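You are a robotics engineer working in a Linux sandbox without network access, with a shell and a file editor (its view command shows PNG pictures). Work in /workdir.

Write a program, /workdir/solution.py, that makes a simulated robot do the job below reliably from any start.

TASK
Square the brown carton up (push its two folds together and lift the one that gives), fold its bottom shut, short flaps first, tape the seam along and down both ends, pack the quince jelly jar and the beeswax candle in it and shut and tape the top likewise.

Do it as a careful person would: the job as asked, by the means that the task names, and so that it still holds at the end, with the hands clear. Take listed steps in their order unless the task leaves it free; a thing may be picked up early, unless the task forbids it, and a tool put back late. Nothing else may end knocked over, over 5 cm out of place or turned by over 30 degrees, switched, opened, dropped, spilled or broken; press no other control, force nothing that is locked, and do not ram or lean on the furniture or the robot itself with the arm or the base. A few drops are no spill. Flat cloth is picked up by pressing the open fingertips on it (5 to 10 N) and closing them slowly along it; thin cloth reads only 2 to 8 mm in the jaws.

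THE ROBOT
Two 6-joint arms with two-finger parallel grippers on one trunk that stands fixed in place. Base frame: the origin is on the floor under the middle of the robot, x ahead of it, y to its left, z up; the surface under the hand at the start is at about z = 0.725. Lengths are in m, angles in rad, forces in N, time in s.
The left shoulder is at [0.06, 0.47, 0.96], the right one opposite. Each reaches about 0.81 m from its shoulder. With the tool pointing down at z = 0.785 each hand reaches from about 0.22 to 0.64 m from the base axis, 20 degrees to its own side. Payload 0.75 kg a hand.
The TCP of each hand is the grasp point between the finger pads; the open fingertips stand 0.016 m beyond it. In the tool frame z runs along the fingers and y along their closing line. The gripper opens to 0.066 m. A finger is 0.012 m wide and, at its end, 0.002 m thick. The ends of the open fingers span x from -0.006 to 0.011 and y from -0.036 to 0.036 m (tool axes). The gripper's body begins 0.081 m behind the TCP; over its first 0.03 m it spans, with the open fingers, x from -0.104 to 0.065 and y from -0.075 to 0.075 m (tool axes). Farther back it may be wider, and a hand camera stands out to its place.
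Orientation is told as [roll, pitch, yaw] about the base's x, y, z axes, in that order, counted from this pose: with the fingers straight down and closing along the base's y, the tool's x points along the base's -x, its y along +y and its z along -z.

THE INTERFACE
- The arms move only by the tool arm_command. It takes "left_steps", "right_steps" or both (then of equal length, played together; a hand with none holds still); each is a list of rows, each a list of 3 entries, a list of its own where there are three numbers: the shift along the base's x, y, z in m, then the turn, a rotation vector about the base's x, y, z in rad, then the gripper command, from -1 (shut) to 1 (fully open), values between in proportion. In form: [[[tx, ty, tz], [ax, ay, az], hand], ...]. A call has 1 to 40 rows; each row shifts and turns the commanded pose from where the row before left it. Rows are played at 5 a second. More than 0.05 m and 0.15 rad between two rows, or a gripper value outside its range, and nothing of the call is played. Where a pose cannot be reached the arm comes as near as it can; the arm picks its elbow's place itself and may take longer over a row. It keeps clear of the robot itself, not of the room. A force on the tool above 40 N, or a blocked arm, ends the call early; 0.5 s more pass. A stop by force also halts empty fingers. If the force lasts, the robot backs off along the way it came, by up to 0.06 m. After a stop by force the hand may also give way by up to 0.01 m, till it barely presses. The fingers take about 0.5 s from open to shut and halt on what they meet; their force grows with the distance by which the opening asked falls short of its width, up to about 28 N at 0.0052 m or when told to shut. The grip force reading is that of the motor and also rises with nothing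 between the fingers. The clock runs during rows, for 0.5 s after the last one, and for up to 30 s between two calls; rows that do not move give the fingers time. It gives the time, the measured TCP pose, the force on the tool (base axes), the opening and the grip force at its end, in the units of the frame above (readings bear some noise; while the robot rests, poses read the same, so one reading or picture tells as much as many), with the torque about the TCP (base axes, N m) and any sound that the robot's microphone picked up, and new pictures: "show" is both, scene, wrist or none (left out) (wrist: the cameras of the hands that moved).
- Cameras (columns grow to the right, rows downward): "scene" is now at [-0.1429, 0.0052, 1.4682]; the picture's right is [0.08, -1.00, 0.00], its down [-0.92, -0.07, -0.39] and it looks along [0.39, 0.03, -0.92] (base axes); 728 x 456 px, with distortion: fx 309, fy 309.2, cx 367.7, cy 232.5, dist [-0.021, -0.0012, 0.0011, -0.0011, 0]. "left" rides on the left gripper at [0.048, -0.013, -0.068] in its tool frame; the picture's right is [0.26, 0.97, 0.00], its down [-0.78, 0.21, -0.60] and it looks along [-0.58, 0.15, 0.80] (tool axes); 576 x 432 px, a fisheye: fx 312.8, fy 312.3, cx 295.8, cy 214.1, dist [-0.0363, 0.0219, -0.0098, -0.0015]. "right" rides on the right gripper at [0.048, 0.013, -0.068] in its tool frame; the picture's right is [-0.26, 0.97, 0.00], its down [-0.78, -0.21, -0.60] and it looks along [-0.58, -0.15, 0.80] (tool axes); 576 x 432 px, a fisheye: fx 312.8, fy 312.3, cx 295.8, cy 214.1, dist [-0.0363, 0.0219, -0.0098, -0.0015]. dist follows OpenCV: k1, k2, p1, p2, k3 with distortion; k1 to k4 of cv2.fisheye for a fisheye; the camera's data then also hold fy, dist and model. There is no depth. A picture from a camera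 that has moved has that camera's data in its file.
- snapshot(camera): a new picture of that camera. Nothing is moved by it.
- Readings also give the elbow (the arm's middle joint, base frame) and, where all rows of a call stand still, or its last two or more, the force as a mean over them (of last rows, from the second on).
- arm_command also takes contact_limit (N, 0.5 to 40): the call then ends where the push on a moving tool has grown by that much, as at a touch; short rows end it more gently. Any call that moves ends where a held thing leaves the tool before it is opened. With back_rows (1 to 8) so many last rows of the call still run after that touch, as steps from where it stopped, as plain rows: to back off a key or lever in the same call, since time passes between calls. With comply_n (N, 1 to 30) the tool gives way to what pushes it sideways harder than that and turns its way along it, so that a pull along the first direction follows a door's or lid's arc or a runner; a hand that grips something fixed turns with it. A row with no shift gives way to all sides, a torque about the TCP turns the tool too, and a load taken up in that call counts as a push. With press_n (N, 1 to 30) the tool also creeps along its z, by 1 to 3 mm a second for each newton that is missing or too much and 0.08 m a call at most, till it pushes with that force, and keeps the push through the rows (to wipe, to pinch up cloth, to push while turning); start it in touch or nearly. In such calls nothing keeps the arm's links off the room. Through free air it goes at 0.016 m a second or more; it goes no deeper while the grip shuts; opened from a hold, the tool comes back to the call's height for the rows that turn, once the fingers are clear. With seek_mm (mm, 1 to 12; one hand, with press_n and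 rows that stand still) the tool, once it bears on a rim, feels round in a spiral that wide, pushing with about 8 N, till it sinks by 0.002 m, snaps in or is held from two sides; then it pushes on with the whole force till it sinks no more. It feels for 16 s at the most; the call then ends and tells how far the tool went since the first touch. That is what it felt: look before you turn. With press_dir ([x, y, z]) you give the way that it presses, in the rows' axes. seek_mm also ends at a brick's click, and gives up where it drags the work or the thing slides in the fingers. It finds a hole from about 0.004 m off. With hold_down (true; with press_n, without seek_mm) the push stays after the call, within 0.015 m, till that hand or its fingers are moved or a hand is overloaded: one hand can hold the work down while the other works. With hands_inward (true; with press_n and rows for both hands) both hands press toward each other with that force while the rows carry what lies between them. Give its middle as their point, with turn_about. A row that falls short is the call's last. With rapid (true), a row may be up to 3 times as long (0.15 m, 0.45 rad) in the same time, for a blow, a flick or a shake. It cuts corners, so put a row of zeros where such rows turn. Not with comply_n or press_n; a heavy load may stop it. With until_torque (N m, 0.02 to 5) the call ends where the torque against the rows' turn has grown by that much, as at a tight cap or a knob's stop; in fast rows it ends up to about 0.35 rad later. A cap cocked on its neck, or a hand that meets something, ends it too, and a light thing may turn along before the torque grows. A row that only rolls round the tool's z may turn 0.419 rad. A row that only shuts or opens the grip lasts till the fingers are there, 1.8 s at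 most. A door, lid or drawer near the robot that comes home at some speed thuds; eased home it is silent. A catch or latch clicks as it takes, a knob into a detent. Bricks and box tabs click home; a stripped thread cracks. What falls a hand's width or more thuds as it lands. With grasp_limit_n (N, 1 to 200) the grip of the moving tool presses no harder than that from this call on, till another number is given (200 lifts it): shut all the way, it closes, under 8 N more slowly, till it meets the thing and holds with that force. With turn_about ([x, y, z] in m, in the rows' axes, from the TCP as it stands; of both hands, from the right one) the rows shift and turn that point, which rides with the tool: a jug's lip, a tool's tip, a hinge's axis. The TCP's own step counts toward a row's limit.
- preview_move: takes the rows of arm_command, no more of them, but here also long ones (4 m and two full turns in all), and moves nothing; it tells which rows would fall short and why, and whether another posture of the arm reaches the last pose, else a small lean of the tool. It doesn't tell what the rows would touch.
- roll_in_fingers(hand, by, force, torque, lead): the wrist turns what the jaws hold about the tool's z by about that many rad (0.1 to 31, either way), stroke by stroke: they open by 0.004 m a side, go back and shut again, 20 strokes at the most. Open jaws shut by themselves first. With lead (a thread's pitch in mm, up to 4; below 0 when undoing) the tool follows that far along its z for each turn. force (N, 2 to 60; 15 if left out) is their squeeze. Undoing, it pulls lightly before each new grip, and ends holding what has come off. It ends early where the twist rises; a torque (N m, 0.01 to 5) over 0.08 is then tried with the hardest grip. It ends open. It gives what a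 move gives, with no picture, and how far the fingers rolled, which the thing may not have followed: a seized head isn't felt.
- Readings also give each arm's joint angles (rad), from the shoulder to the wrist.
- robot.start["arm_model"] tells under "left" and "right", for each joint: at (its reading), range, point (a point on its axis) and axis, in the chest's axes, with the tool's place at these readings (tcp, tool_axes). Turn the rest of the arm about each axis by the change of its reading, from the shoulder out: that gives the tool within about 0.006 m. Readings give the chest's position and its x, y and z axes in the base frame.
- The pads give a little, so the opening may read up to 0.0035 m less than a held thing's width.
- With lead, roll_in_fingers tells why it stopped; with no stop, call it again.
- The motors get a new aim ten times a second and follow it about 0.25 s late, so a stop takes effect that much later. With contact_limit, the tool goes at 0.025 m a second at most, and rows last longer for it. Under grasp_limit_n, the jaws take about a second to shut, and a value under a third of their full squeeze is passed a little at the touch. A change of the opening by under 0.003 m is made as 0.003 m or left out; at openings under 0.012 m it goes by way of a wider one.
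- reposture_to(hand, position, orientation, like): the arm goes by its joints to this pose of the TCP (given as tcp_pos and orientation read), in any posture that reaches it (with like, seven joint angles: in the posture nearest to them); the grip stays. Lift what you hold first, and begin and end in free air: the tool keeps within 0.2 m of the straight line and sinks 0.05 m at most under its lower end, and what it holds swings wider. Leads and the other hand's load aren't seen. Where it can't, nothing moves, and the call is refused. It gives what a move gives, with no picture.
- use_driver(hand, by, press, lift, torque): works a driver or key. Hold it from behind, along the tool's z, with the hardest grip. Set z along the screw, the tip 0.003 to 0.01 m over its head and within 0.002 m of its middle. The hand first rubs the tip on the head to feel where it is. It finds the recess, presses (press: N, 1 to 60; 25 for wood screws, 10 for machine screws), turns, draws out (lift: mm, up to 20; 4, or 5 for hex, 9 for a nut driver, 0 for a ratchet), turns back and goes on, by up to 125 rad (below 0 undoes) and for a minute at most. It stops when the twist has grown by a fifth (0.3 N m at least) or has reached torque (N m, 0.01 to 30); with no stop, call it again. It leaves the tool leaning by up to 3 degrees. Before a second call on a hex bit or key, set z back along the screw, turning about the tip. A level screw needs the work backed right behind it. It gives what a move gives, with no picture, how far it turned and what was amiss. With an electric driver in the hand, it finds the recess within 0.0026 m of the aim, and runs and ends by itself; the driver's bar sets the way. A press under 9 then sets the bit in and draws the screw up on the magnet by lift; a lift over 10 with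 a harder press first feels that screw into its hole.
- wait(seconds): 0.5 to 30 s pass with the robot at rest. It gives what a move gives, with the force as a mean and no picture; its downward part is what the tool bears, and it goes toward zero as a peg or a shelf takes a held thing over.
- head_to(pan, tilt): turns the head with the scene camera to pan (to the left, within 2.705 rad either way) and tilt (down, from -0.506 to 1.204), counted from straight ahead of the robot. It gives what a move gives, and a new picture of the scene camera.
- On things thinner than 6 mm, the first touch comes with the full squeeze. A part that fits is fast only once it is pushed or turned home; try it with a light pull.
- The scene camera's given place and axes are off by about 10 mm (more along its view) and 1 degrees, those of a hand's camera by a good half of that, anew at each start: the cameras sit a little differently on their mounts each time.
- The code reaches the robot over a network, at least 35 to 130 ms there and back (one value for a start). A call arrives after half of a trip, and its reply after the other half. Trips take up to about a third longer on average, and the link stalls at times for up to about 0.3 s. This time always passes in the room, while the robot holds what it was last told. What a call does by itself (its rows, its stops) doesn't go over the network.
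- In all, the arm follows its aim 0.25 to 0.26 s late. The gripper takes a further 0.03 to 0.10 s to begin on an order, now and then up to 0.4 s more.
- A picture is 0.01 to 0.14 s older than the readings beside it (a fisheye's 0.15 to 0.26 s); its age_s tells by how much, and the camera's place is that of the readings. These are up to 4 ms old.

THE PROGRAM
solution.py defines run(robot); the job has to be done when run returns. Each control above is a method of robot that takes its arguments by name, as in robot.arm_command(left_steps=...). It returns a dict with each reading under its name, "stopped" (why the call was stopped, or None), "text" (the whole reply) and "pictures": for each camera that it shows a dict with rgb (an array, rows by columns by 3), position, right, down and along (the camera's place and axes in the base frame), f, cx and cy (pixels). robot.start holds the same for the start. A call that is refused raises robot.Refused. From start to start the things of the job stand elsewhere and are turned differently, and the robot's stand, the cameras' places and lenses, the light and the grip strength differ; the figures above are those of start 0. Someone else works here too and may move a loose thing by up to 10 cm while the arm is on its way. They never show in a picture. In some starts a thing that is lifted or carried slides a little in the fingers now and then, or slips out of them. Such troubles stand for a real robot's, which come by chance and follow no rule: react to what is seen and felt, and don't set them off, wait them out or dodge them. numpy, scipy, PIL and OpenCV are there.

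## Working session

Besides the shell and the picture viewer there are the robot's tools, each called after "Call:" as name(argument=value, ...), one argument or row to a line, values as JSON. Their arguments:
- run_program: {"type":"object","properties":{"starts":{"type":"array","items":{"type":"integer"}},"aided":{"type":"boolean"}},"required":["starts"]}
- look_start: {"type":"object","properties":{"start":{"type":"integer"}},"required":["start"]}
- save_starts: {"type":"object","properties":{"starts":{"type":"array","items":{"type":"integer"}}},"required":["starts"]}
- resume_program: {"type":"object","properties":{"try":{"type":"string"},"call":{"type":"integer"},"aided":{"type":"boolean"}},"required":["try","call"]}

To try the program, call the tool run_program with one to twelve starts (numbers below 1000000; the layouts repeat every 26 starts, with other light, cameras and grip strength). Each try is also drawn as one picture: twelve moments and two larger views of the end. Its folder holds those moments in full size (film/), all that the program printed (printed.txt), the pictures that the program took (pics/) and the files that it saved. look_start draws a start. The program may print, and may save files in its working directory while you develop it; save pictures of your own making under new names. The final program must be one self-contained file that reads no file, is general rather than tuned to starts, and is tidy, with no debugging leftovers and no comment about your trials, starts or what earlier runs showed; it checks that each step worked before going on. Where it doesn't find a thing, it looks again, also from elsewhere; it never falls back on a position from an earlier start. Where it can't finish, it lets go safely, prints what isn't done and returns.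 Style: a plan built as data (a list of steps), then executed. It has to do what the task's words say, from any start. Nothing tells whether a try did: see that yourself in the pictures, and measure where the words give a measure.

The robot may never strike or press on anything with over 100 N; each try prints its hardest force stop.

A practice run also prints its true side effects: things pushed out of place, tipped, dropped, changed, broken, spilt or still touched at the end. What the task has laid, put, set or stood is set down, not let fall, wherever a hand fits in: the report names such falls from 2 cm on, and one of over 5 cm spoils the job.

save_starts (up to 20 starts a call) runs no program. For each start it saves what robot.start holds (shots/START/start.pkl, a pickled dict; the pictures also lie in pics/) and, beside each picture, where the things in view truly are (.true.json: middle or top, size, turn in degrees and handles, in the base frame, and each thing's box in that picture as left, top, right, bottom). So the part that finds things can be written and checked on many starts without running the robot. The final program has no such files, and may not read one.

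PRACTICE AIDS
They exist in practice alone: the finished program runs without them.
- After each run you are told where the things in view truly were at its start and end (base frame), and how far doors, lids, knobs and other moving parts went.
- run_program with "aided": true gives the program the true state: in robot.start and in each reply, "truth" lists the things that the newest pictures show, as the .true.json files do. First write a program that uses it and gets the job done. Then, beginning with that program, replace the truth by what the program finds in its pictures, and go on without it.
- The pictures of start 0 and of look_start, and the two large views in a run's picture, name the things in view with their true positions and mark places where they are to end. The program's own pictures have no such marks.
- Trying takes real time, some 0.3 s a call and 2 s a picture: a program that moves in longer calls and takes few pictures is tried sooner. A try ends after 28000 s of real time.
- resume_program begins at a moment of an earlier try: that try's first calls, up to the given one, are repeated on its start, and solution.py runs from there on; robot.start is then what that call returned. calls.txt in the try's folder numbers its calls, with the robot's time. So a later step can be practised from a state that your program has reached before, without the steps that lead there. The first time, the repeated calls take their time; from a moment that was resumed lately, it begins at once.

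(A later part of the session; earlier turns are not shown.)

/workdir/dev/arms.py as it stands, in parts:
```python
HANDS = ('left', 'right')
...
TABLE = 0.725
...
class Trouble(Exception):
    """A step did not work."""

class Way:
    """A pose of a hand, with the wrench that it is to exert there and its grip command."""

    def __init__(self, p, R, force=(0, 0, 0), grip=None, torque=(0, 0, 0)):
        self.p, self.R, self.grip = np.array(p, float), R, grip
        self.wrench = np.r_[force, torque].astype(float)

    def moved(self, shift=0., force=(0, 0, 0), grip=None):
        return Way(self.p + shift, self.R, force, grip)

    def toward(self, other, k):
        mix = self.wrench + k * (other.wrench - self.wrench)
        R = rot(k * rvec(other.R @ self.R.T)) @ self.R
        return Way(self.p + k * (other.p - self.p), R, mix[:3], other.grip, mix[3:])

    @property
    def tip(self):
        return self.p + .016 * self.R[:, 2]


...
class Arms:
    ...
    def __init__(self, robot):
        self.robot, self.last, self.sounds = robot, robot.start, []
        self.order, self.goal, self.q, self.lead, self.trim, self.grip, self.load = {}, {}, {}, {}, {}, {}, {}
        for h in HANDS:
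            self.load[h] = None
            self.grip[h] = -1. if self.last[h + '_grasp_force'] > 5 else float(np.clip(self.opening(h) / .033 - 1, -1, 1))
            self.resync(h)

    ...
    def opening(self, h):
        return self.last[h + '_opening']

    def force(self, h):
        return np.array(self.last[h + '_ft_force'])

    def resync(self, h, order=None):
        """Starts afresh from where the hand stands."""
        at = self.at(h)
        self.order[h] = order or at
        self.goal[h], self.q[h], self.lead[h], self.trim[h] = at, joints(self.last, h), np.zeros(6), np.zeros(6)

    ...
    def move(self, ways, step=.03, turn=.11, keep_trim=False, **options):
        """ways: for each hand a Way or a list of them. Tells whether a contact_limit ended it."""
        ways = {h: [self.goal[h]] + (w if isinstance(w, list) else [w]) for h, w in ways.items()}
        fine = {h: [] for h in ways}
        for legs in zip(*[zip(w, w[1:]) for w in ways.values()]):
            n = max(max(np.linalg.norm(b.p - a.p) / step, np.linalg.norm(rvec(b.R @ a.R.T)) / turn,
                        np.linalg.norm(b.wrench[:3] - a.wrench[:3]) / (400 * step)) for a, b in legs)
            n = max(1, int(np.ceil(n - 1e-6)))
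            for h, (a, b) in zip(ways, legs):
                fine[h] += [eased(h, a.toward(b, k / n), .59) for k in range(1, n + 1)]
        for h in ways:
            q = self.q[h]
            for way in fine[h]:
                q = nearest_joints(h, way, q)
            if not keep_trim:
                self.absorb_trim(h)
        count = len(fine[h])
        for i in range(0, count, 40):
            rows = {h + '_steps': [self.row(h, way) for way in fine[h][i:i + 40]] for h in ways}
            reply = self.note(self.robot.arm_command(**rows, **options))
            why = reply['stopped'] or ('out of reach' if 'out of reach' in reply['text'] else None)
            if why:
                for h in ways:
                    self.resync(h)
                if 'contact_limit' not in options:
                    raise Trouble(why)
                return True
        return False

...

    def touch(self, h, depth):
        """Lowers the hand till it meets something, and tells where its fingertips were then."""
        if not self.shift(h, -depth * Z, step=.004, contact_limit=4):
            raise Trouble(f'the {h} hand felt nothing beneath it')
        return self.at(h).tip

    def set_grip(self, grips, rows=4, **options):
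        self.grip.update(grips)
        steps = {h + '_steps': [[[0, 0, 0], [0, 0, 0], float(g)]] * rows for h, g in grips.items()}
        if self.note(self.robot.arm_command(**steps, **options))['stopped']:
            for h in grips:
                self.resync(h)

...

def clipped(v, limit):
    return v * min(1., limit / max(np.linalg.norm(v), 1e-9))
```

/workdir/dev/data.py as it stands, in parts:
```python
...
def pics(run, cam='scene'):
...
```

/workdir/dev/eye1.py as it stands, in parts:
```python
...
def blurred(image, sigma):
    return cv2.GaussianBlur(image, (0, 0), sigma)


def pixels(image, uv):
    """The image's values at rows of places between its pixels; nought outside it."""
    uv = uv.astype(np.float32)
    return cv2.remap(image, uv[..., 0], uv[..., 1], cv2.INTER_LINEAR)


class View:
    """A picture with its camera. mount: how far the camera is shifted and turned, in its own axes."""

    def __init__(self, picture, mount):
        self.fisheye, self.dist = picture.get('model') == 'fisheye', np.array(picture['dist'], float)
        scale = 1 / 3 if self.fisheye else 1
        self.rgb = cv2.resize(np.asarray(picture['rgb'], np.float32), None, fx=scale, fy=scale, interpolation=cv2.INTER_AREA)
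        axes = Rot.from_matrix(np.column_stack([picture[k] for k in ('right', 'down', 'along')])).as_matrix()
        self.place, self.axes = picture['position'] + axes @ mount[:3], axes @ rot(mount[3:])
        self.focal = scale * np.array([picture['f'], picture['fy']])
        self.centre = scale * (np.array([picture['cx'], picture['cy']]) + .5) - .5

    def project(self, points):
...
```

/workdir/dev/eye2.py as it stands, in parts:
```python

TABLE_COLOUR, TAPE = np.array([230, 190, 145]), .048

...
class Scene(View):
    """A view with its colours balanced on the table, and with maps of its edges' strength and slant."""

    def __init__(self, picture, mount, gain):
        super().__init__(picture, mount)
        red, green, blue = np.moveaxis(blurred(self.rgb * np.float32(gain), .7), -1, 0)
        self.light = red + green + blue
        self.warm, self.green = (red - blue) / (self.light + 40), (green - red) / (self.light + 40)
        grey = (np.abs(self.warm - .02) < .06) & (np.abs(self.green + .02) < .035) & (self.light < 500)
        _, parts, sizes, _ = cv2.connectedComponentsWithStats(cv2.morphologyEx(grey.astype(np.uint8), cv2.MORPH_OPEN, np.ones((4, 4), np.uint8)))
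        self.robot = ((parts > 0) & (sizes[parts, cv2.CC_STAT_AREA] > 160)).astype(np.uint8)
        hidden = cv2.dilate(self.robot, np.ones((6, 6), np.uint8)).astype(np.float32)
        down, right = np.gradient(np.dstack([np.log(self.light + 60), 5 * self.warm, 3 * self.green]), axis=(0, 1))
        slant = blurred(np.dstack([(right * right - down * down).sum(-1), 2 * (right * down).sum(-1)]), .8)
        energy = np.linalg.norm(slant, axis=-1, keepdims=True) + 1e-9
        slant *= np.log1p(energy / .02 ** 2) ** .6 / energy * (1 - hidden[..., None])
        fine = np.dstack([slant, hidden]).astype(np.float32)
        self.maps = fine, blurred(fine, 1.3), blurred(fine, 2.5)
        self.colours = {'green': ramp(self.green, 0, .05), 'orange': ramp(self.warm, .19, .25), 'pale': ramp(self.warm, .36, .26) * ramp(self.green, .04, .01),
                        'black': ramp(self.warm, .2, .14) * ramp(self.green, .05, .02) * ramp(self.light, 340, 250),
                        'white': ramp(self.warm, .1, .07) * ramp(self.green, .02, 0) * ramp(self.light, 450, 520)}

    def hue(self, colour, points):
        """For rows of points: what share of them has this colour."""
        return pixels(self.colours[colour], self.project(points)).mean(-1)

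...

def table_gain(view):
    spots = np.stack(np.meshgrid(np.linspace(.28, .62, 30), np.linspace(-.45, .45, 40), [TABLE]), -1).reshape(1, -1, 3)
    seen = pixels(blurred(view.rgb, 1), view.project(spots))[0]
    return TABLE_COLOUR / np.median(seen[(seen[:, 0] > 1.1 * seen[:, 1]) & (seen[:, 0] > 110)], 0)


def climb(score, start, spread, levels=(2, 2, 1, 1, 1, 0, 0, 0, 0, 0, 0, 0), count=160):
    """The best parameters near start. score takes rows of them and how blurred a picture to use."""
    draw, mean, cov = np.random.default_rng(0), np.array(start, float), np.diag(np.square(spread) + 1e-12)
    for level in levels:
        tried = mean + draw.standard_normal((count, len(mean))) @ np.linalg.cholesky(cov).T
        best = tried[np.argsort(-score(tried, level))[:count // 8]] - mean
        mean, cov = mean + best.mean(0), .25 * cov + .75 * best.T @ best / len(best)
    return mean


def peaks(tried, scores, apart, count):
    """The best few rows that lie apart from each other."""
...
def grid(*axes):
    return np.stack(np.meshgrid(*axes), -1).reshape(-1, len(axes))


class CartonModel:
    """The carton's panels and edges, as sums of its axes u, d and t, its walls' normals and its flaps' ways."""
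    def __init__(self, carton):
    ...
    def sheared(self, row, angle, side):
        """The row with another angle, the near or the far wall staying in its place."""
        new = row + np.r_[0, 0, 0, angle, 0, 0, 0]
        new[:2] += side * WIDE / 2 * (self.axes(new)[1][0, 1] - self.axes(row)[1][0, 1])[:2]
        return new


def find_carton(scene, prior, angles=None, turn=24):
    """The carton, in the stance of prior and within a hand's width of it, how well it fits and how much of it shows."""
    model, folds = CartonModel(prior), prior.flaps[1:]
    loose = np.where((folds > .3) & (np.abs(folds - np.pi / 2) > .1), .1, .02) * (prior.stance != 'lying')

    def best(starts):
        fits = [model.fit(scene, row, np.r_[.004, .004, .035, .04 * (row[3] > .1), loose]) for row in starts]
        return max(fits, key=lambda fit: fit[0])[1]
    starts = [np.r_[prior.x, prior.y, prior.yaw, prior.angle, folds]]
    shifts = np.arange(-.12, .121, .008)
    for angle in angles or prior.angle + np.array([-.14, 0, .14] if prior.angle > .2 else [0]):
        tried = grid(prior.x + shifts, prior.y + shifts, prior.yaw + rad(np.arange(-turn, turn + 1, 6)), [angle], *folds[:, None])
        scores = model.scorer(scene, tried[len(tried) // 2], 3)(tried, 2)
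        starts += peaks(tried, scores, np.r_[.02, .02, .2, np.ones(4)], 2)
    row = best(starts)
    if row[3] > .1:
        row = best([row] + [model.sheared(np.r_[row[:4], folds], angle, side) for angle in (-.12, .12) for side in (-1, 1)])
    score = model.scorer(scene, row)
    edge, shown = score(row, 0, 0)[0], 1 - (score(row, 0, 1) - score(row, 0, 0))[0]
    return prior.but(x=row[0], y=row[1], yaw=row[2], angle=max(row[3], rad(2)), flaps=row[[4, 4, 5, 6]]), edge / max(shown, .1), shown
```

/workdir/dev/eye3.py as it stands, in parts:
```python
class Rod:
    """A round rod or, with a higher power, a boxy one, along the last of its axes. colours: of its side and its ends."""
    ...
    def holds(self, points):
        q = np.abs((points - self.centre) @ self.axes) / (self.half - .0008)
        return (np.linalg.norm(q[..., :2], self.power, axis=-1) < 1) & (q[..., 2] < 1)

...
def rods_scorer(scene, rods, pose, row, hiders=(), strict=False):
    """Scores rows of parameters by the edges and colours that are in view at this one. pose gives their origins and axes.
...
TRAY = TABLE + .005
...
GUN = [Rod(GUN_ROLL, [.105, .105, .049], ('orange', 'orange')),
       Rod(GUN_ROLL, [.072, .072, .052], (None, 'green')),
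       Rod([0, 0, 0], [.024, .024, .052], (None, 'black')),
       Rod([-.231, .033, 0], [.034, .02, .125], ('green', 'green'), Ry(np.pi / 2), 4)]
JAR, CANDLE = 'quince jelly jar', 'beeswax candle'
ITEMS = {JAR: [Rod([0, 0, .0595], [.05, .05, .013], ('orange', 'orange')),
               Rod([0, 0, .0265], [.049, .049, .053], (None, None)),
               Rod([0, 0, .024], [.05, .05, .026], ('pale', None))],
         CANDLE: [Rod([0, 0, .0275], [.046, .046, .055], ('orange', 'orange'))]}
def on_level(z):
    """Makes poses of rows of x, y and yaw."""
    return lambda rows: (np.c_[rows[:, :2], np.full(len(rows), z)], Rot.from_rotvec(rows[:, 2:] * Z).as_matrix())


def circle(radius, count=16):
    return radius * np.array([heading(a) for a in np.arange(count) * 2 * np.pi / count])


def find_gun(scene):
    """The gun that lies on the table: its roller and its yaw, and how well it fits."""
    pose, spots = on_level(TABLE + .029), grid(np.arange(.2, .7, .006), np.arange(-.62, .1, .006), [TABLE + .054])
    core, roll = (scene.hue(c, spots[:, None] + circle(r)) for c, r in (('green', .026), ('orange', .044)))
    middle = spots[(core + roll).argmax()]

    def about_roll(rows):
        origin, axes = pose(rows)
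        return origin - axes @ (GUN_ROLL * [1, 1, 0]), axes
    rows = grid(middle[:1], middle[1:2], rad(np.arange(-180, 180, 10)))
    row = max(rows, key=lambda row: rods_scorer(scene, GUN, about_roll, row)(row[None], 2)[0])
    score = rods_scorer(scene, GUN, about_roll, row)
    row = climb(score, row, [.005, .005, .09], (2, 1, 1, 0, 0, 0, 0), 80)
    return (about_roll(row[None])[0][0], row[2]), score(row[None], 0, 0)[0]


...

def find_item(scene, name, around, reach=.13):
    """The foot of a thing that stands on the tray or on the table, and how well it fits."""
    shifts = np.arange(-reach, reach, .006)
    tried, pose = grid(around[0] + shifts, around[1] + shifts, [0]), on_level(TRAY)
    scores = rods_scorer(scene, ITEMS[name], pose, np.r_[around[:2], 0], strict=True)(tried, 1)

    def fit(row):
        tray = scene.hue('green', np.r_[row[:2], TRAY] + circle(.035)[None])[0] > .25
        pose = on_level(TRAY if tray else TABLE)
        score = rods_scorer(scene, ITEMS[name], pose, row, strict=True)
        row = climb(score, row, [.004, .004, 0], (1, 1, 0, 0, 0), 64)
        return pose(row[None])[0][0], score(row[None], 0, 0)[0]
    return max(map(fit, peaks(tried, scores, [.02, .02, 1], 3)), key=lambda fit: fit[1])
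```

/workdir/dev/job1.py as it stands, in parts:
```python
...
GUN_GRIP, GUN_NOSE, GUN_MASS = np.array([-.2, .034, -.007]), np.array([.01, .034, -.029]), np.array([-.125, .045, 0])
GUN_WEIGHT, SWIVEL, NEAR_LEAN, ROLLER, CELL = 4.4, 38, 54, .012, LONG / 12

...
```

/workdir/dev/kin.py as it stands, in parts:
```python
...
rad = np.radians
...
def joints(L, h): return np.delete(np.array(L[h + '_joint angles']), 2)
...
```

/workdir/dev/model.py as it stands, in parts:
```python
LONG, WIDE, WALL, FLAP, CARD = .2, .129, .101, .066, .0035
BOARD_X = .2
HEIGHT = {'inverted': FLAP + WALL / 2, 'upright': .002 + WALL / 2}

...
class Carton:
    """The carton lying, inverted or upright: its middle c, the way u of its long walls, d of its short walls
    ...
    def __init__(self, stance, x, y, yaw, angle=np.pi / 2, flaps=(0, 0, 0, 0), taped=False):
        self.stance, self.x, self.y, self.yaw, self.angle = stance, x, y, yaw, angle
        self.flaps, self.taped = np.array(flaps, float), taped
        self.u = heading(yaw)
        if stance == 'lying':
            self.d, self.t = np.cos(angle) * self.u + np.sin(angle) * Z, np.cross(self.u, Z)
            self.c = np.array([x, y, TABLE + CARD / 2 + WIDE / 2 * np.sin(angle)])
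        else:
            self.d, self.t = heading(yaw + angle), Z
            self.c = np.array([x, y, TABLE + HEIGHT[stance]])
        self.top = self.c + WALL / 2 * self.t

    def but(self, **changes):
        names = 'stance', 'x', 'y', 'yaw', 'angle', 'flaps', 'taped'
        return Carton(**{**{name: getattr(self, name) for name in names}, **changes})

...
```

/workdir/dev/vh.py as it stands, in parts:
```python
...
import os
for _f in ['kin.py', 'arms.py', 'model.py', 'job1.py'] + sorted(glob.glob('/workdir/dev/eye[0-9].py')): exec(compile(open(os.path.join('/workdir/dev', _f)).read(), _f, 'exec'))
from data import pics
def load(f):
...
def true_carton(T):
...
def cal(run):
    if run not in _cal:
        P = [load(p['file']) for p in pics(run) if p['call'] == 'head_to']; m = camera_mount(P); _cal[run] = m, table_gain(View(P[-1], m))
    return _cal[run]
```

View /workdir/v/a.png

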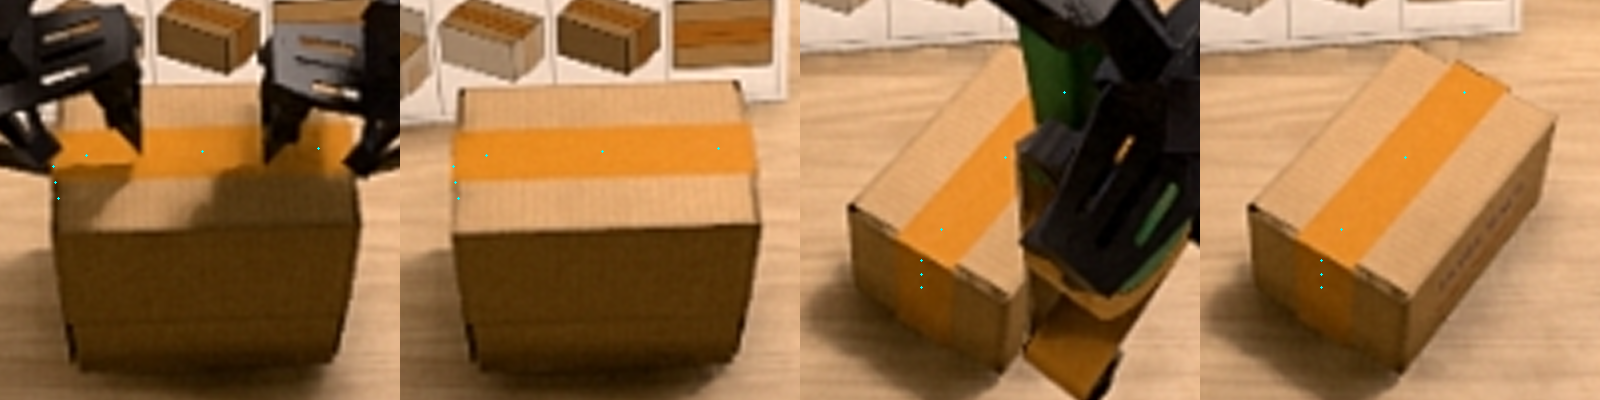

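```bash
cd /workdir/dev; grep -hE "^(creased|pinch|hold|held|in |down|above|over|clamped|carried)|STOP" ../runs/078_start7/log.txt | cut -c1-150; grep -hE "^(creased|pinch|hold)" ../runs/07[789]_start{2,4,9,15}/log.txt ../runs/080*/log.txt 2>/dev/null | cut -c1-150; cat mock.py
```

```text
   STOP stopped in row 7 (left hand): the force on the tool changed by as much as was asked; the commanded pose now li
   STOP stopped in row 7 (right hand): the force on the tool changed by as much as was asked; the commanded pose now l
   STOP stopped in row 7 (left hand): the force on the tool changed by as much as was asked; the commanded pose now li
   STOP stopped in row 8 (right hand): the force on the tool changed by as much as was asked; the commanded pose now l
   STOP stopped in row 7 (left hand): the force on the tool changed by as much as was asked; the commanded pose now li
   STOP stopped in row 6 (right hand): the force on the tool changed by as much as was asked; the commanded pose now l
   STOP stopped in row 7 (left hand): the force on the tool changed by as much as was asked; the commanded pose now li
   STOP stopped in row 8 (right hand): the force on the tool changed by as much as was asked; the commanded pose now l
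   STOP stopped in row 8 (left hand): the force on the tool changed by as much as was asked; the commanded pose now li
   STOP stopped in row 9 (right hand): the force on the tool changed by as much as was asked; the commanded pose now l
   STOP stopped in row 5 (left hand): the force on the tool changed by as much as was asked; the commanded pose now li
   STOP stopped in row 1 (right hand): the force on the tool changed by as much as was asked; the commanded pose now l
   STOP stopped in row 8 (left hand): the force on the tool changed by as much as was asked; the commanded pose now li
   STOP stopped in row 8 (right hand): the force on the tool changed by as much as was asked; the commanded pose now l
pinch l t 189.0 p [0.395 0.161 0.778] e [-1. -4.  1.] [ 0. -1. -1.] F [-1.1, -1.1, 2.3] op 0.0023
pinch r t 189.0 p [ 0.359 -0.033  0.777] e [1. 2. 0.] [-1. -1.  1.] F [0.4, -0.9, 1.4] op 0.0023
   STOP stopped in row 10 (left hand): the force on the tool changed by as much as was asked; the commanded pose now l
down l t 202.4 p [0.315 0.1   0.936] e [0. 0. 0.] [0. 0. 0.] F [-1.4, 0.6, -0.7] op 0.0023
down r t 202.4 p [ 0.315 -0.102  0.937] e [0. 0. 0.] [0. 0. 0.] F [-1.6, -0.4, -1.1] op 0.0023
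in l t 221.3 p [0.345 0.098 0.877] e [2. 2. 0.] [ 0.  0. -0.] F [1.0, -0.6, 3.5] op 0.0659
in r t 221.3 p [ 0.347 -0.099  0.878] e [ 2. -2.  1.] [ 0. -0. -0.] F [0.8, -0.7, 3.2] op 0.0659
   STOP stopped in row 2 (left hand): the held thing left the tool; the commanded pose is now the measured one
creased l t 228.8 p [0.345 0.1   0.876] e [ 3.  3. -0.] [ 0.  0. -0.] F [0.9, 3.1, -0.5] op 0.0067
creased r t 228.8 p [ 0.347 -0.101  0.877] e [ 4. -5. -0.] [-0.  0. -0.] F [-0.2, -2.4, -0.6] op 0.0067
carried l t 233.4 p [0.322 0.01  0.876] e [0. 0. 2.] [ 1. -1. -0.] F [-1.5, 2.1, 13.1] op 0.0065
carried r t 233.4 p [ 0.486 -0.109  0.876] e [ 2. -0.  1.] [0. 1. 0.] F [-1.7, -0.9, 10.5] op 0.0067
hold l t 292.1 p [ 0.341 -0.017  0.91 ] e [-0.  4.  0.] [ 2.  0. -1.] F [0.6, -0.1, 13.0] op 0.0365
held l t 417.7 p [ 0.44  -0.024  0.911] e [3. 2. 5.] [1. 0. 1.] F [1.9, 0.5, 17.5] op 0.0327
down r t 467.8 p [ 0.281 -0.404  0.753] e [-6. -2.  6.] [ 0.  1. -1.] F [0.9, -0.8, 0.1] op 0.0211
clamped l t 493.5 p [ 0.326 -0.02   0.92 ] e [ 0. -0.  4.] [ 1.  1. -0.] F [-6.1, 5.2, -2.1] op 0.0659
clamped r t 493.5 p [ 0.454 -0.108  0.912] e [ 1.  0. -4.] [-1.  0. -0.] F [7.6, -3.8, -2.2] op 0.0659
carried l t 499.5 p [0.43  0.075 0.928] e [-3. -2.  6.] [ 0.  2. -1.] F [-2.3, 9.7, -1.0] op 0.0659
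carried r t 499.5 p [ 0.436 -0.079  0.919] e [ 3. -1. -4.] [-2. -0. -0.] F [1.9, -6.8, -0.8] op 0.0659
down l t 501.8 p [0.43  0.078 0.909] e [-3.  1.  7.] [ 1.  2. -0.] F [0.5, 0.3, -1.2] op 0.0659
down r t 501.8 p [ 0.432 -0.077  0.902] e [-0. -0.  0.] [-2. -0. -0.] F [0.2, 0.2, -0.8] op 0.0657
clamped l t 519.5 p [0.356 0.072 0.854] e [-3. -2.  3.] [ 0.  1. -1.] F [0.2, 4.1, -3.4] op 0.0659
clamped r t 519.5 p [ 0.362 -0.08   0.849] e [-3.  1. -2.] [-1. -0.  0.] F [1.0, -4.3, -2.7] op 0.0659
carried l t 527.9 p [0.447 0.076 0.885] e [-1. -1. -0.] [1. 1. 0.] F [-6.2, 12.5, -0.7] op 0.0659
carried r t 527.9 p [ 0.447 -0.079  0.883] e [-0. -1. -3.] [-1. -0.  0.] F [-4.8, -12.2, 0.0] op 0.0659
down l t 530.1 p [0.447 0.078 0.866] e [0. 0. 0.] [1. 1. 1.] F [-1.5, 0.6, -1.4] op 0.0659
down r t 530.1 p [ 0.451 -0.079  0.871] e [ 3. -1.  5.] [-1. -0. -0.] F [-3.1, -3.4, -1.3] op 0.0659
pinch l t 551.1 p [0.345 0.086 0.778] e [-2. -3.  1.] [ 0. -0. -0.] F [-1.1, 1.0, 2.2] op 0.0023
pinch r t 551.1 p [ 0.347 -0.112  0.778] e [-0.  3.  1.] [-0. -0.  1.] F [-0.4, -0.4, 0.9] op 0.0023
   STOP stopped in row 23 (right hand): the force on the tool changed by as much as was asked; the commanded pose now 
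down l t 565.2 p [0.311 0.099 0.873] e [0. 0. 0.] [0. 0. 0.] F [-2.6, 1.1, -0.9] op 0.0023
down r t 565.2 p [ 0.313 -0.102  0.874] e [0. 0. 0.] [0. 0. 0.] F [-0.5, 0.2, -1.2] op 0.0023
over l t 578.5 p [0.426 0.294 0.828] e [-1. -1. -1.] [-0.  0. -0.] F [0.8, -0.3, 0.4] op 0.0659
above l t 590.5 p [ 0.358 -0.     0.985] e [1. 1. 1.] [-0.  0.  0.] F [2.1, -2.7, -1.8] op 0.0488
   STOP stopped in row 12 (left hand): the force on the tool changed by as much as was asked; the commanded pose now l
down l t 598.1 p [ 0.359 -0.001  0.793] e [0. 0. 0.] [0. 0. 0.] F [1.7, -1.8, 5.1] op 0.0488
over l t 612.2 p [0.342 0.319 0.824] e [ 1. -1.  0.] [ 0.  0. -0.] F [1.8, 0.0, 1.2] op 0.0657
above l t 624.9 p [ 0.299 -0.002  0.979] e [-1. -1. -0.] [ 0.  0. -0.] F [3.9, -5.9, -0.1] op 0.045
   STOP stopped in row 1 (left hand): the force on the tool changed by as much as was asked; the commanded pose now li
down l t 631.4 p [0.299 0.001 0.814] e [0. 0. 0.] [0. 0. 0.] F [-2.0, 2.1, -1.0] op 0.045
in l t 656.4 p [0.34  0.096 0.813] e [0. 0. 1.] [1. 1. 0.] F [0.0, -1.2, 2.5] op 0.0659
in r t 656.4 p [ 0.342 -0.099  0.813] e [-0. -1.  1.] [-0.  0. -0.] F [-0.6, -0.5, 2.9] op 0.0659
   STOP stopped in row 2 (right hand): the held thing left the tool; the commanded pose is now the measured one
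creased l t 663.8 p [0.34  0.099 0.812] e [ 3.  4. -1.] [ 0. -0. -0.] F [-1.7, 3.3, -0.1] op 0.0063
creased r t 663.8 p [ 0.343 -0.102  0.812] e [ 4. -5. -0.] [-1. -0. -0.] F [-1.2, -3.2, -0.1] op 0.0065
carried l t 668.6 p [0.349 0.015 0.813] e [-2.  1.  3.] [ 1. -0. -0.] F [-5.5, 8.3, 12.3] op 0.0061
carried r t 668.6 p [ 0.515 -0.101  0.812] e [1. 2. 2.] [ 1.  1. -0.] F [0.9, -0.1, 15.1] op 0.0065
hold l t 726.0 p [ 0.372 -0.004  0.846] e [-0.  6.  0.] [ 2.  1. -1.] F [0.2, 0.0, 8.7] op 0.0363
held l t 868.8 p [ 0.466 -0.01   0.848] e [1. 4. 6.] [0. 1. 1.] F [2.0, -0.6, 14.9] op 0.0329
down r t 917.2 p [ 0.282 -0.41   0.752] e [-5. -3.  5.] [-0.  2. -1.] F [1.2, -0.8, 0.0] op 0.0211
pinch l t 94.4 p [0.343 0.121 0.776] e [-6. -8.  1.] [ 1. -0. -2.] F [-1.4, -2.4, -0.6] op 0.0025
pinch r t 94.4 p [ 0.349 -0.066  0.778] e [-2.  8.  3.] [-0. -1.  2.] F [0.5, 2.7, 1.3] op 0.0025
creased l t 135.4 p [0.353 0.114 0.877] e [3. 4. 0.] [ 0. -0. -0.] F [0.6, 3.1, -0.6] op 0.007
creased r t 135.4 p [ 0.357 -0.096  0.872] e [ 4. -5. -0.] [-0.  0.  0.] F [1.0, -2.3, 0.9] op 0.007
pinch l t 94.3 p [0.399 0.163 0.778] e [-4. -7.  2.] [ 1. -1. -2.] F [-0.9, -1.9, 1.0] op 0.0033
pinch r t 94.3 p [ 0.341 -0.02   0.776] e [ 1.  3. -0.] [-1. -0.  2.] F [0.6, 0.1, 1.9] op 0.0027
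creased l t 134.2 p [0.335 0.106 0.873] e [-0.  4. -4.] [ 0. -0. -1.] F [-1.5, 1.9, 3.2] op 0.0078
creased r t 134.2 p [ 0.339 -0.095  0.875] e [ 1. -4. -2.] [-0. -0.  0.] F [-1.0, -0.6, 4.3] op 0.0066
pinch l t 174.7 p [0.388 0.146 0.777] e [-7. -8. -0.] [ 1. -0. -3.] F [-2.2, -2.2, -0.1] op 0.0024
pinch r t 174.7 p [ 0.344 -0.038  0.78 ] e [-2.  5.  3.] [ 0. -0.  1.] F [0.1, 0.9, 0.6] op 0.0024
creased l t 213.5 p [0.334 0.109 0.875] e [ 3.  4. -0.] [ 0.  0. -0.] F [-0.6, 3.6, -0.6] op 0.0065
creased r t 213.5 p [ 0.336 -0.089  0.875] e [ 4. -4. -0.] [-0. -0. -0.] F [1.3, -2.3, -0.2] op 0.007
pinch l t 155.7 p [0.356 0.1   0.776] e [ 4.  4. -0.] [ 0. -1.  1.] F [-1.5, 3.3, 3.3] op 0.0026
pinch r t 155.7 p [ 0.4   -0.107  0.776] e [ 5. -4. -1.] [ 1.  0. -2.] F [0.2, -4.5, 2.3] op 0.0026
creased l t 195.8 p [0.342 0.108 0.876] e [ 3.  2. -0.] [-0.  0.  1.] F [1.2, -0.1, 0.2] op 0.007
creased r t 195.8 p [ 0.352 -0.097  0.873] e [ 3. -4. -0.] [-0.  0. -1.] F [-0.3, -0.7, -0.1] op 0.007
hold l t 262.7 p [ 0.297 -0.044  0.913] e [-4.  2.  0.] [1. 1. 0.] F [-0.3, -1.6, 9.4] op 0.0365
hold l t 269.6 p [ 0.34  -0.007  0.914] e [-5.  2.  1.] [ 2.  1. -0.] F [0.3, -0.9, 9.0] op 0.0365
"""Kinematic dry run: python3 mock.py RUNDIR CALL  |  python3 mock.py shots/N"""
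import sys, pickle, runpy, copy, json, os
sys.path.insert(0, '/workdir/dev')
from geo import *
GP = gun_pts()
class Mock:
    mock = True
    class Refused(Exception): pass
    def __init__(s, src, call=None):
        s.truth = {}
        if call is None:
            st = pickle.load(open(src + '/start.pkl', 'rb'))
            for c in ('scene', 'left', 'right'):
                for t in json.load(open(f'{src}/pics/000_{c}.true.json'))['things']: s.truth[t['name']] = t
        else:
            log = pickle.load(open(src + '/log.pkl', 'rb')); st = {}
            for n, kw, r in log[:call + 1 if call >= 0 else None]:
                st.update(r)
                for t in r.get('truth') or []: s.truth[t['name']] = t
        s.st = st; st['truth'] = list(s.truth.values()); s.start = copy.deepcopy(st); s.n = 0
        if call is not None and 'RESUME' in open('/workdir/solution.py').read()[:40000]: s.fix = True
        s.pose = {h: (np.array(st[h + '_tcp_pos']), rpy2R(st[h + '_orientation'])) for h in SH}
    def reply(s): s.n += 1; s.st['stopped'] = None; s.st['text'] = ''; s.st['mock'] = True; s.st['pictures'] = {'scene': None, 'left': None, 'right': None}; r = copy.deepcopy(s.st); r['pictures'] = {c: {} for c in r['pictures']}; return r
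    W = {}
    C = None
    def world(s, **kw):
        if 'carton' in kw:
            c = kw.pop('carton'); v = np.cross(c.t, c.u)
            if c.stance == 'lying': s.C = (c.c, np.column_stack([c.u, Z, c.t]), np.array([.1 + .0645 * abs(np.cos(c.angle)), .002 + .0645 * np.sin(c.angle), .1165]))
            else:
                up = .066 * max(np.cos(c.flaps).max(), 0); lo = .725; hi = c.top[2] + up
                s.C = (np.r_[c.c[:2], (lo + hi) / 2], np.column_stack([c.u, v, Z]), np.array([.1035, .068, (hi - lo) / 2]))
        s.W.update(kw)
    def clash(s, worst):
        P = {h: arm_pts(h, joints(s.st, h), s.st[h + '_opening']) for h in SH}; d = {}
        far = {h: P[h][np.linalg.norm(P[h] - s.pose[h][0], axis=1) > .045] for h in SH}
        d['hands'] = dpts(P['left'], P['right'])
        for h in SH:
            d[h + '-board'] = dboard(P[h]); d[h + '-table'] = far[h][:, 2].min() - .725
            if s.travel and s.C: d[h + '-travel'] = dbox(P[h], *s.C)
            for n, b in s.W.items():
                if n != 'gun' and b is not None: d[h + '-' + n] = dbox(far[h], *b)
        if s.W.get('gun') is not None:
            p, R = s.pose['right']; o, G = s.W['gun']; g = p + (o + GP @ G.T) @ R.T
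            d['gun-left'] = dpts(g, P['left']); d['gun-board'] = dboard(g); body = GP[:, 0] < -.03
            d['gun-table'] = g[:, 2].min() - .725
            for n, b in s.W.items():
                if n != 'gun' and b is not None: d['gun-' + n] = dbox(g[body], *b)
        for k, v in d.items(): worst[k] = min(worst.get(k, 9), v)
    def arm_command(s, **kw):
        hs = [h for h in SH if kw.get(h + '_steps')]; bad = {}; worst = {}
        n = len(kw[hs[0] + '_steps']); assert n <= 40
        touch = 'contact_limit' in kw
        import traceback; s.travel = any(f.name == 'travel' for f in traceback.extract_stack())
        if touch: n = max(1, int(n * .55))
        for i in range(n):
            for h in hs:
                t, a, g = kw[h + '_steps'][i]; p, R = s.pose[h]; q = joints(s.st, h)
                assert np.linalg.norm(t) <= .05 and np.linalg.norm(a) <= .15 and -1 <= g <= 1, (t, a, g)
                p = p + t; R = rot(a) @ R; qs = ik(h, p, R)
                if not qs: bad[h] = ('reach', p)
                else:
                    q1 = min(qs, key=lambda x: np.abs(x - q).sum())
                    if margin(q1) < 0 or np.abs(q1 - q).max() > .6: bad[h] = ('limit/jump', np.degrees(q).round(), np.degrees(q1).round())
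                    q = q1; worst[h + '-limit'] = min(worst.get(h + '-limit', 9), margin(q) / 5); worst[h + '-q5'] = min(worst.get(h + '-q5', 9), abs(q[4]) / 10)
                s.pose[h] = p, R; s.st[h + '_tcp_pos'] = np.round(p, 4).tolist(); s.st[h + '_orientation'] = R2rpy(R).tolist(); s.st[h + '_joint angles'] = np.insert(q, 2, 0).tolist()
                s.st[h + '_opening'] = round((g + 1) * .033, 4)
            s.clash(worst)
        if bad: print('!!!!!!', bad)
        near = {k: round(float(v), 3) for k, v in worst.items() if v < float(os.environ.get('NEAR', .015)) and (k.split('-')[0] not in SH or k.split('-')[0] in hs)}
        if near:
            import traceback
            st = [f for f in traceback.extract_stack() if 'solution' in f.filename and f.name not in ('move', 'f', 'place', 'travel', 'settle', 'shift')]
            print('   ## near', f'{st[-1].name}:{st[-1].lineno}', near)
        s.st['clock'] = round(s.st['clock'] + .5 + .2 * n, 1)
        r = s.reply()
        if touch: r['stopped'] = 'touch'
        return r
    def reposture_to(s, hand, position, orientation, like):
        s.pose[hand] = np.array(position), rpy2R(orientation); s.st[hand + '_tcp_pos'] = position; s.st[hand + '_orientation'] = orientation; s.st[hand + '_joint angles'] = like
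        if margin(np.delete(like, 2)) < 0: print('!!!!! post', hand, np.degrees(like).round())
        return s.reply()
    def __getattr__(s, n): return lambda **kw: s.reply()
if __name__ == '__main__':
    runpy.run_path('/workdir/solution.py')['run'](Mock(sys.argv[1], int(sys.argv[2]) if len(sys.argv) > 2 else None))
```

```bash
cd /workdir/dev; mkdir -p old/c9; cp *.py old/c9/; python3 - <<'E'
import re
def sub(f,a,b,n=1):
    s=open(f).read(); assert a in s,(f,a); open(f,'w').write(s.replace(a,b) if n==0 else s.replace(a,b,n))
# arms
s=open('arms.py').read()
a=s.index('    def touch(self'); b=s.index('    def set_grip')
s=s[:a]+'''    def touch(self, hands, level):
        """Lowers the hands till they meet something, which is expected with the fingertips at that level.
        A stop far above it may be the joints' friction, and is tried again harder. Tells the level met."""
        for limit in (4, 7, 10):
            drop = self.goal[hands[0]].tip[2] - level + .022
            demand(self.move({h: self.goal[h].moved(-drop * Z) for h in hands}, step=.004, contact_limit=limit), 'nothing was felt beneath the hand')
            met = self.at(hands[0]).tip[2]
            if met < level + .011:
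                break
        demand(met < level + .03, 'something is in the way of the hand')
        return met

'''+s[b:]
a=s.index('    def reposture'); b=s.index('\ndef clipped')
s=s[:a].rstrip()+'\n\n'+s[b:]
s=s.replace('''class Way:''','''def demand(condition, otherwise):
    if not condition:
        raise Trouble(otherwise)


class Way:''')
s=s.replace('''    def force(self, h):
        return np.array(self.last[h + '_ft_force'])
''','''    def holds(self, h):
        return self.grip[h] < 0 and self.opening(h) > .0015
''')
s=s.replace('''    def resync(self, h, order=None):
        """Starts afresh from where the hand stands."""
        at = self.at(h)
        self.order[h] = order or at
        self.goal[h], self.q[h], self.lead[h], self.trim[h] = at, joints(self.last, h), np.zeros(6), np.zeros(6)''','''    def resync(self, h):
        """Starts afresh from where the hand stands."""
        self.order[h] = self.goal[h] = self.at(h)
        self.q[h], self.lead[h], self.trim[h] = joints(self.last, h), np.zeros(6), np.zeros(6)''')
s=s.replace('''                if 'contact_limit' not in options:
                    raise Trouble(why)
''','''                demand('contact_limit' in options and 'left the tool' not in why, why)
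''')
s=s.replace('''        self.robot, self.last, self.sounds = robot, robot.start, []
        self.order, self.goal, self.q, self.lead, self.trim, self.grip, self.load = {}, {}, {}, {}, {}, {}, {}
        for h in HANDS:
            self.load[h] = None
            self.grip[h] = -1. if self.last[h + '_grasp_force'] > 5 else float(np.clip(self.opening(h) / .033 - 1, -1, 1))
            self.resync(h)''','''        self.robot, self.last, self.sounds = robot, robot.start, []
        self.order, self.goal, self.q, self.lead, self.trim = {}, {}, {}, {}, {}
        self.grip, self.load = dict.fromkeys(HANDS, 1.), dict.fromkeys(HANDS)
        for h in HANDS:
            self.resync(h)''')
open('arms.py','w').write(s)
sub('eye3.py',"""[Rod([0, 0, .0595], [.05, .05, .013], ('orange', 'orange')),
               Rod([0, 0, .0265], [.049, .049, .053], (None, None)),
               Rod([0, 0, .024], [.05, .05, .026], ('pale', None))]""","""[Rod([0, 0, .0535], [.047, .047, .024], ('orange', 'orange')),
               Rod([0, 0, .021], [.047, .047, .042], (None, None)),
               Rod([0, 0, .027], [.048, .048, .027], ('pale', None))]""")
s=open('eye3.py').read()
a=s.index('def find_item'); 
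s=s[:a]+'''def find_item(scene, name, around, reach):
    """The foot of a thing that stands on the tray or on the table, and how well it fits."""
    def scorer(row, z):
        return rods_scorer(scene, ITEMS[name], on_level(z), row, strict=True)

    def fit(row):
        z = TRAY if scene.hue('green', np.r_[row[:2], TRAY] + circle(.035)[None])[0] > .25 else TABLE
        score = scorer(row, z)
        row = climb(score, row, [.004, .004, 0], (1, 1, 0, 0, 0), 64)
        return np.r_[row[:2], z], score(row[None], 0, 0)[0]
    shifts = np.arange(-reach, reach, .006)
    tried = grid(around[0] + shifts, around[1] + shifts, [0])
    return max(map(fit, peaks(tried, scorer(np.r_[around[:2], 0], TRAY)(tried, 1), [.02, .02, 1], 5)), key=lambda fit: fit[1])
'''
s=s.replace("""    row = max(rows, key=lambda row: rods_scorer(scene, GUN, about_roll, row)(row[None], 2)[0])
""","""    row = rows[rods_scorer(scene, GUN, about_roll, rows[18])(rows, 2).argmax()]
""")
open('eye3.py','w').write(s)
s=open('eye2.py').read()
a=s.index('def find_carton')
s=s[:a]+'''def find_carton(scene, prior, rigid=False):
    """The carton, in the stance of prior and within a hand's width of it, and how well it fits.
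    If rigid, it keeps the shape of prior."""
    model, folds = CartonModel(prior), prior.flaps[1:]
    loose = np.where((folds > .3) & (np.abs(folds - np.pi / 2) > .1), .1, .02) * (prior.stance != 'lying')

    def best(starts):
        fits = [model.fit(scene, row, np.r_[.004, .004, .035, np.r_[.04 * (row[3] > .1), loose] * (not rigid)]) for row in starts]
        return max(fits, key=lambda fit: fit[0])[1]
    angles = rad([2, 25, 50, 70, 88]) if prior.stance == 'lying' and not prior.taped else rad([80, 89, 98])
    starts, shifts = [prior.row], np.arange(-.128, .129, .008)
    for angle in [prior.angle] if rigid else angles:
        tried = grid(prior.x + shifts, prior.y + shifts, prior.yaw + rad(np.arange(-42, 43, 6)), [angle], *folds[:, None])
        scores = model.scorer(scene, tried[len(tried) // 2], 3)(tried, 2)
        starts += peaks(tried, scores, np.r_[.02, .02, .2, np.ones(4)], 2)
    row = best(starts)
    if row[3] > .1 and not rigid:
        row = best([row] + [model.sheared(np.r_[row[:4], folds], angle, side) for angle in (-.12, .12) for side in (-1, 1)])
    found = prior.but(x=row[0], y=row[1], yaw=row[2], angle=max(row[3], rad(2)), flaps=row[[4, 4, 5, 6]])
    return found, model.scorer(scene, row)(row, 0)[0]
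'''
s=s.replace('''    def __init__(self, picture, mount, gain):
        super().__init__(picture, mount)
        red, green, blue = np.moveaxis(blurred(self.rgb * np.float32(gain), .7), -1, 0)
''','''    def __init__(self, picture, mount):
        super().__init__(picture, mount)
        smooth = blurred(self.rgb, .7)
        table = pixels(smooth, self.project(grid(np.linspace(.26, .62, 40), np.linspace(-.5, .5, 80), [TABLE])[None]))[0]
        wood = (table[:, 0] > 1.05 * table[:, 1]) & (table[:, 0] > .6 * np.percentile(table[:, 0], 97))
        red, green, blue = np.moveaxis(smooth * (TABLE_COLOUR / np.median(table[wood], 0) if wood.sum() > 20 else 1), -1, 0)
''')
a=s.index('def table_gain'); b=s.index('def climb')
s=s[:a]+s[b:]
s=s.replace("TABLE_COLOUR, TAPE = np.array([230, 190, 145]), .048","TABLE_COLOUR, TAPE = np.float32([230, 190, 145]), .048")
open('eye2.py','w').write(s)
sub('model.py',"        self.top = self.c + WALL / 2 * self.t\n","        self.top, self.row = self.c + WALL / 2 * self.t, np.r_[x, y, yaw, angle, self.flaps[1:]]\n")
sub('model.py',"BOARD_X = .2\n","ROLLER, CELL = .012, LONG / 12\n")
sub('job1.py',"GUN_WEIGHT, SWIVEL, NEAR_LEAN, ROLLER, CELL = 4.4, 38, 54, .012, LONG / 12","GUN_WEIGHT, SWIVEL, NEAR_LEAN = 4.4, 38, 54")
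s=open('vh.py').read()
s=s.replace("_cal[run] = m, table_gain(View(P[-1], m))","_cal[run] = m")
open('vh.py','w').write(s)
E
cat > t21.py <<'E'
"""carton fits, hands clear (at rest), with wrong-stance hypotheses"""
from vh import *
rng=np.random.default_rng(1); rows={}; bad=[]
for run in sys.argv[1:]:
    m=cal(run)
    for p in pics(run):
        L=p['last']
        if p['call']=='start' or p['kw'].get('pan',0) or p['kw'].get('tilt',.95)!=.95 or min(abs(L[h+'_tcp_pos'][1]) for h in HANDS)<.38 or p['step'] in('pack','take_gun'): continue
        c=true_carton(p['truth'])
        if c is None: continue
        if p['step'] in ('straighten','lay_down','look','tape_near_end') or c.stance=='lying' and c.taped: c=c.but(taped=True)
        if c.angle<.1: c=c.but(angle=rad(2))
        t0=time.time(); sc=Scene(load(p['file']),m)
        pr=c.but(x=c.x+rng.uniform(-.06,.06),y=c.y+rng.uniform(-.06,.06),yaw=c.yaw+rng.uniform(-.4,.4),angle=c.angle+(c.angle>.2)*rng.uniform(-.1,.1),flaps=np.where(c.flaps>.3,c.flaps+rng.uniform(-.05,.05),0))
        f,q=find_carton(sc,pr); t1=time.time()-t0
        wrong=[find_carton(sc,Carton(st,c.x,c.y,c.yaw,taped=tp))[1] for st,tp in(('lying',False),('lying',True),('inverted',False),('upright',False))]
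        e=np.r_[(f.x-c.x)*1e3,(f.y-c.y)*1e3,np.degrees(np.r_[f.yaw-c.yaw,f.angle-c.angle,(f.flaps-c.flaps)[1:]])]
        print(run,p['file'][-13:-10],p['step'],c.stance,np.degrees(np.r_[c.angle,c.flaps[1:]]).round(),e.round(),'q %.2f t %.1f'%(q,t1),np.round(wrong,2),flush=True)
E
python3 t21.py 078_start7 078_start15 & python3 t21.py 075_start2 075_start4 075_start9 074_start12 077_start2 077_start4 077_start9 > /tmp/b.txt; wait; cat /tmp/b.txt
```

```text
078_start7 006 square lying [2. 0. 0. 0.] [-1.  2.  1.  1.  0.  0. -0.] q 1.72 t 1.9 [1.72 1.07 0.57 0.77]
078_start7 007 square lying [2. 0. 0. 0.] [-2.  1.  1.  1.  0.  0. -0.] q 1.71 t 1.9 [1.71 1.07 0.57 0.77]
078_start7 009 square lying [2. 0. 0. 0.] [-3.  2.  1.  2.  0.  0.  0.] q 1.70 t 1.8 [1.7  1.06 0.57 0.75]
078_start7 177 stand inverted [91.  0.  0.  0.] [-2. -3.  1. -1.  3. -2.  1.] q 2.07 t 1.5 [1.42 1.36 2.07 1.68]
078_start7 196 fold_short inverted [ 91. 103.   0.   0.] [-1. -1. -0.  1. -5. -2. -1.] q 2.16 t 1.6 [0.87 1.1  1.86 1.59]
078_start7 212 fold_long inverted [ 90. 103.  54.  52.] [-1. -1.  0. -0. -2. -4. -1.] q 2.09 t 1.3 [0.82 1.09 1.2  1.65]
078_start7 332 return_gun inverted [ 90. 103.  91.  91.] [-0. -1.  0.  0. 32. -2.  1.] q 1.99 t 1.3 [0.96 1.2  1.15 1.65]
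078_start7 334 return_gun inverted [ 90. 103.  91.  91.] [-1. -1.  0.  0.  5. -3. -1.] q 1.92 t 1.3 [0.92 1.2  1.15 1.62]
078_start7 337 return_gun inverted [ 90. 103.  91.  91.] [-1. -1.  0.  1.  5. -2. -2.] q 1.76 t 1.4 [0.93 1.19 1.12 1.63]
078_start7 360 straighten inverted [ 90. 103.  91.  91.] [-3. -1.  0. -2.  0.  8.  9.] q 2.12 t 1.4 [1.05 1.33 1.48 1.46]
078_start7 378 lay_down lying [90.  0.  0.  0.] [-3. -1.  1. -1.  0.  0. -0.] q 1.90 t 1.3 [1.45 1.9  1.03 1.55]
078_start7 475 fold_short upright [ 90. 103.   1.   1.] [-1. -1.  1.  0. -3. -4. -1.] q 2.07 t 1.2 [0.95 1.15 1.1  1.81]
078_start7 492 fold_long upright [ 90. 103.  54.  52.] [-2. -2.  0.  1. -2. -1. -2.] q 2.04 t 0.9 [0.97 0.97 0.77 1.1 ]
078_start7 619 return_gun upright [ 90. 106.  91.  91.] [ 1. -3.  0. -0. 38. -3.  5.] q 1.84 t 1.0 [1.09 1.12 0.82 1.1 ]
078_start7 621 return_gun upright [ 90. 106.  91.  91.] [-2. -2.  1. -0. 10. -7. -2.] q 1.78 t 1.1 [1.07 1.11 0.83 1.07]
078_start7 624 return_gun upright [ 90. 106.  91.  91.] [-1. -3.  0.  0. 15. -4.  3.] q 1.76 t 1.0 [1.05 1.08 0.8  1.11]
078_start7 633 look upright [ 90. 106.  91.  91.] [-2. -2.  0. -0. 19. -4.  2.] q 1.91 t 1.2 [1.06 1.08 0.83 1.06]
078_start15 007 square lying [2. 0. 0. 0.] [-1. -0.  0.  0. -0.  0.  0.] q 1.65 t 1.7 [1.65 1.08 0.62 0.76]
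078_start15 008 square lying [2. 0. 0. 0.] [-1. -0.  0.  0. -0.  0. -0.] q 1.66 t 1.7 [1.66 1.08 0.62 0.84]
078_start15 010 square lying [2. 0. 0. 0.] [-1. -0.  0.  0. -0.  0.  0.] q 1.66 t 1.9 [1.66 1.1  0.6  0.8 ]
078_start15 145 stand inverted [85.  0.  1.  0.] [ 0.  2. -1.  2. -1. -5.  1.] q 2.13 t 1.8 [1.3  1.29 2.13 1.67]
078_start15 164 fold_short inverted [ 87. 114.   1.   0.] [-1. -1.  0.  1. -4. -3. -2.] q 2.10 t 1.6 [0.83 1.22 1.93 1.56]
078_start15 182 fold_long inverted [ 87. 103.  53.   4.] [-2. -0.  0. -0. -7. -3. -1.] q 2.11 t 1.5 [0.9  1.19 1.62 1.59]
075_start2 006 ? lying [2. 0. 0. 0.] [ 0.  2. -0.  0. -0.  0.  0.] q 1.66 t 2.0 [1.66 1.07 0.55 0.79]
075_start2 007 ? lying [2. 0. 0. 0.] [ 0.  1. -0.  0. -0. -0. -0.] q 1.65 t 1.8 [1.66 1.07 0.54 0.75]
075_start2 009 ? lying [2. 0. 0. 0.] [ 0.  2. -0.  0. -0.  0. -0.] q 1.66 t 1.8 [1.66 1.07 0.54 0.79]
075_start4 007 ? lying [2. 0. 0. 0.] [-0. -1.  0.  0.  0.  0.  0.] q 1.65 t 2.1 [1.65 0.98 0.75 0.84]
075_start4 008 ? lying [2. 0. 0. 0.] [-0. -1.  0.  0. -0. -0. -0.] q 1.64 t 1.8 [1.64 0.97 0.74 0.82]
075_start4 010 ? lying [2. 0. 0. 0.] [-1. -1.  1.  0.  0.  0. -0.] q 1.65 t 2.0 [1.65 0.96 0.79 0.85]
075_start9 006 ? lying [2. 0. 0. 0.] [-1.  1. -0.  1.  0.  0. -0.] q 1.84 t 1.9 [1.83 1.24 0.53 0.91]
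075_start9 007 ? lying [2. 0. 0. 0.] [-0.  1. -0.  0.  0.  0.  0.] q 1.82 t 1.8 [1.82 1.24 0.78 0.93]
075_start9 009 ? lying [2. 0. 0. 0.] [-0.  1. -0.  0.  0.  0.  0.] q 1.81 t 1.7 [1.81 1.24 0.76 0.79]
074_start12 006 square lying [2. 0. 0. 0.] [-2. -1.  0.  2.  0.  0. -0.] q 1.68 t 2.0 [1.67 1.05 0.66 0.71]
074_start12 007 square lying [2. 0. 0. 0.] [-2. -1.  0.  3.  0.  0. -0.] q 1.66 t 1.7 [1.66 1.03 0.64 0.72]
074_start12 009 square lying [2. 0. 0. 0.] [-3. -0.  0.  3.  0.  0. -0.] q 1.67 t 1.8 [1.67 1.02 0.68 0.72]
074_start12 109 stand inverted [84. -1.  1.  1.] [ 1. -2. -1.  2.  4. -4.  2.] q 2.05 t 1.6 [1.32 1.29 2.04 1.66]
077_start2 006 square lying [2. 0. 0. 0.] [-1.  2. -0.  0. -0.  0.  0.] q 1.64 t 1.9 [1.65 1.06 0.55 0.8 ]
077_start2 007 square lying [2. 0. 0. 0.] [-0.  2. -0.  0.  0. -0. -0.] q 1.63 t 1.8 [1.63 1.06 0.55 0.76]
077_start2 009 square lying [2. 0. 0. 0.] [-0.  2. -1.  0. -0.  0. -0.] q 1.64 t 1.7 [1.64 1.05 0.54 0.78]
077_start2 085 stand inverted [86. -1.  0.  0.] [-1.  0.  0.  0.  3. -2. -0.] q 2.15 t 1.8 [1.43 1.42 2.13 1.83]
077_start2 107 fold_short inverted [ 87. 116.  -1.  -2.] [-1.  1.  0.  1. -4. -2. -2.] q 2.11 t 1.7 [0.81 1.2  1.94 1.57]
077_start4 007 square lying [2. 0. 0. 0.] [-1. -1.  0.  0. -0.  0. -0.] q 1.66 t 1.7 [1.66 0.97 0.73 0.8 ]
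077_start4 008 square lying [2. 0. 0. 0.] [-0. -1.  1.  0. -0.  0. -0.] q 1.66 t 1.7 [1.66 0.98 0.74 0.83]
077_start4 010 square lying [2. 0. 0. 0.] [-1. -1.  0.  0.  0.  0. -0.] q 1.66 t 1.9 [1.66 0.96 0.77 0.82]
077_start4 084 stand inverted [91. -1.  1.  0.] [-1. -2. -1.  1.  3. -2.  0.] q 2.21 t 1.7 [1.26 1.23 2.21 1.58]
077_start4 105 fold_short inverted [ 91. 103.   1.   0.] [-1. -1. -0.  1. -4. -3. -2.] q 2.24 t 1.4 [0.89 1.15 1.94 1.64]
077_start9 006 square lying [2. 0. 0. 0.] [-0.  1.  0.  0. -0.  0. -0.] q 1.83 t 1.5 [1.83 1.24 0.53 0.91]
077_start9 007 square lying [2. 0. 0. 0.] [-1.  1. -0.  1.  0.  0. -0.] q 1.85 t 1.5 [1.83 1.23 0.62 0.88]
077_start9 009 square lying [2. 0. 0. 0.] [-0.  1.  0.  0.  0.  0.  0.] q 1.82 t 1.5 [1.82 1.23 0.63 0.87]
077_start9 161 stand inverted [89. -1.  1.  0.] [ 0.  2. -0.  1.  3. -3. -1.] q 2.15 t 1.5 [1.3  1.31 2.15 1.55]
077_start9 179 fold_short inverted [ 89. 103.   1.   0.] [-1.  1. -0.  1. -4. -3. -3.] q 2.17 t 1.4 [0.82 1.17 1.85 1.57]
```

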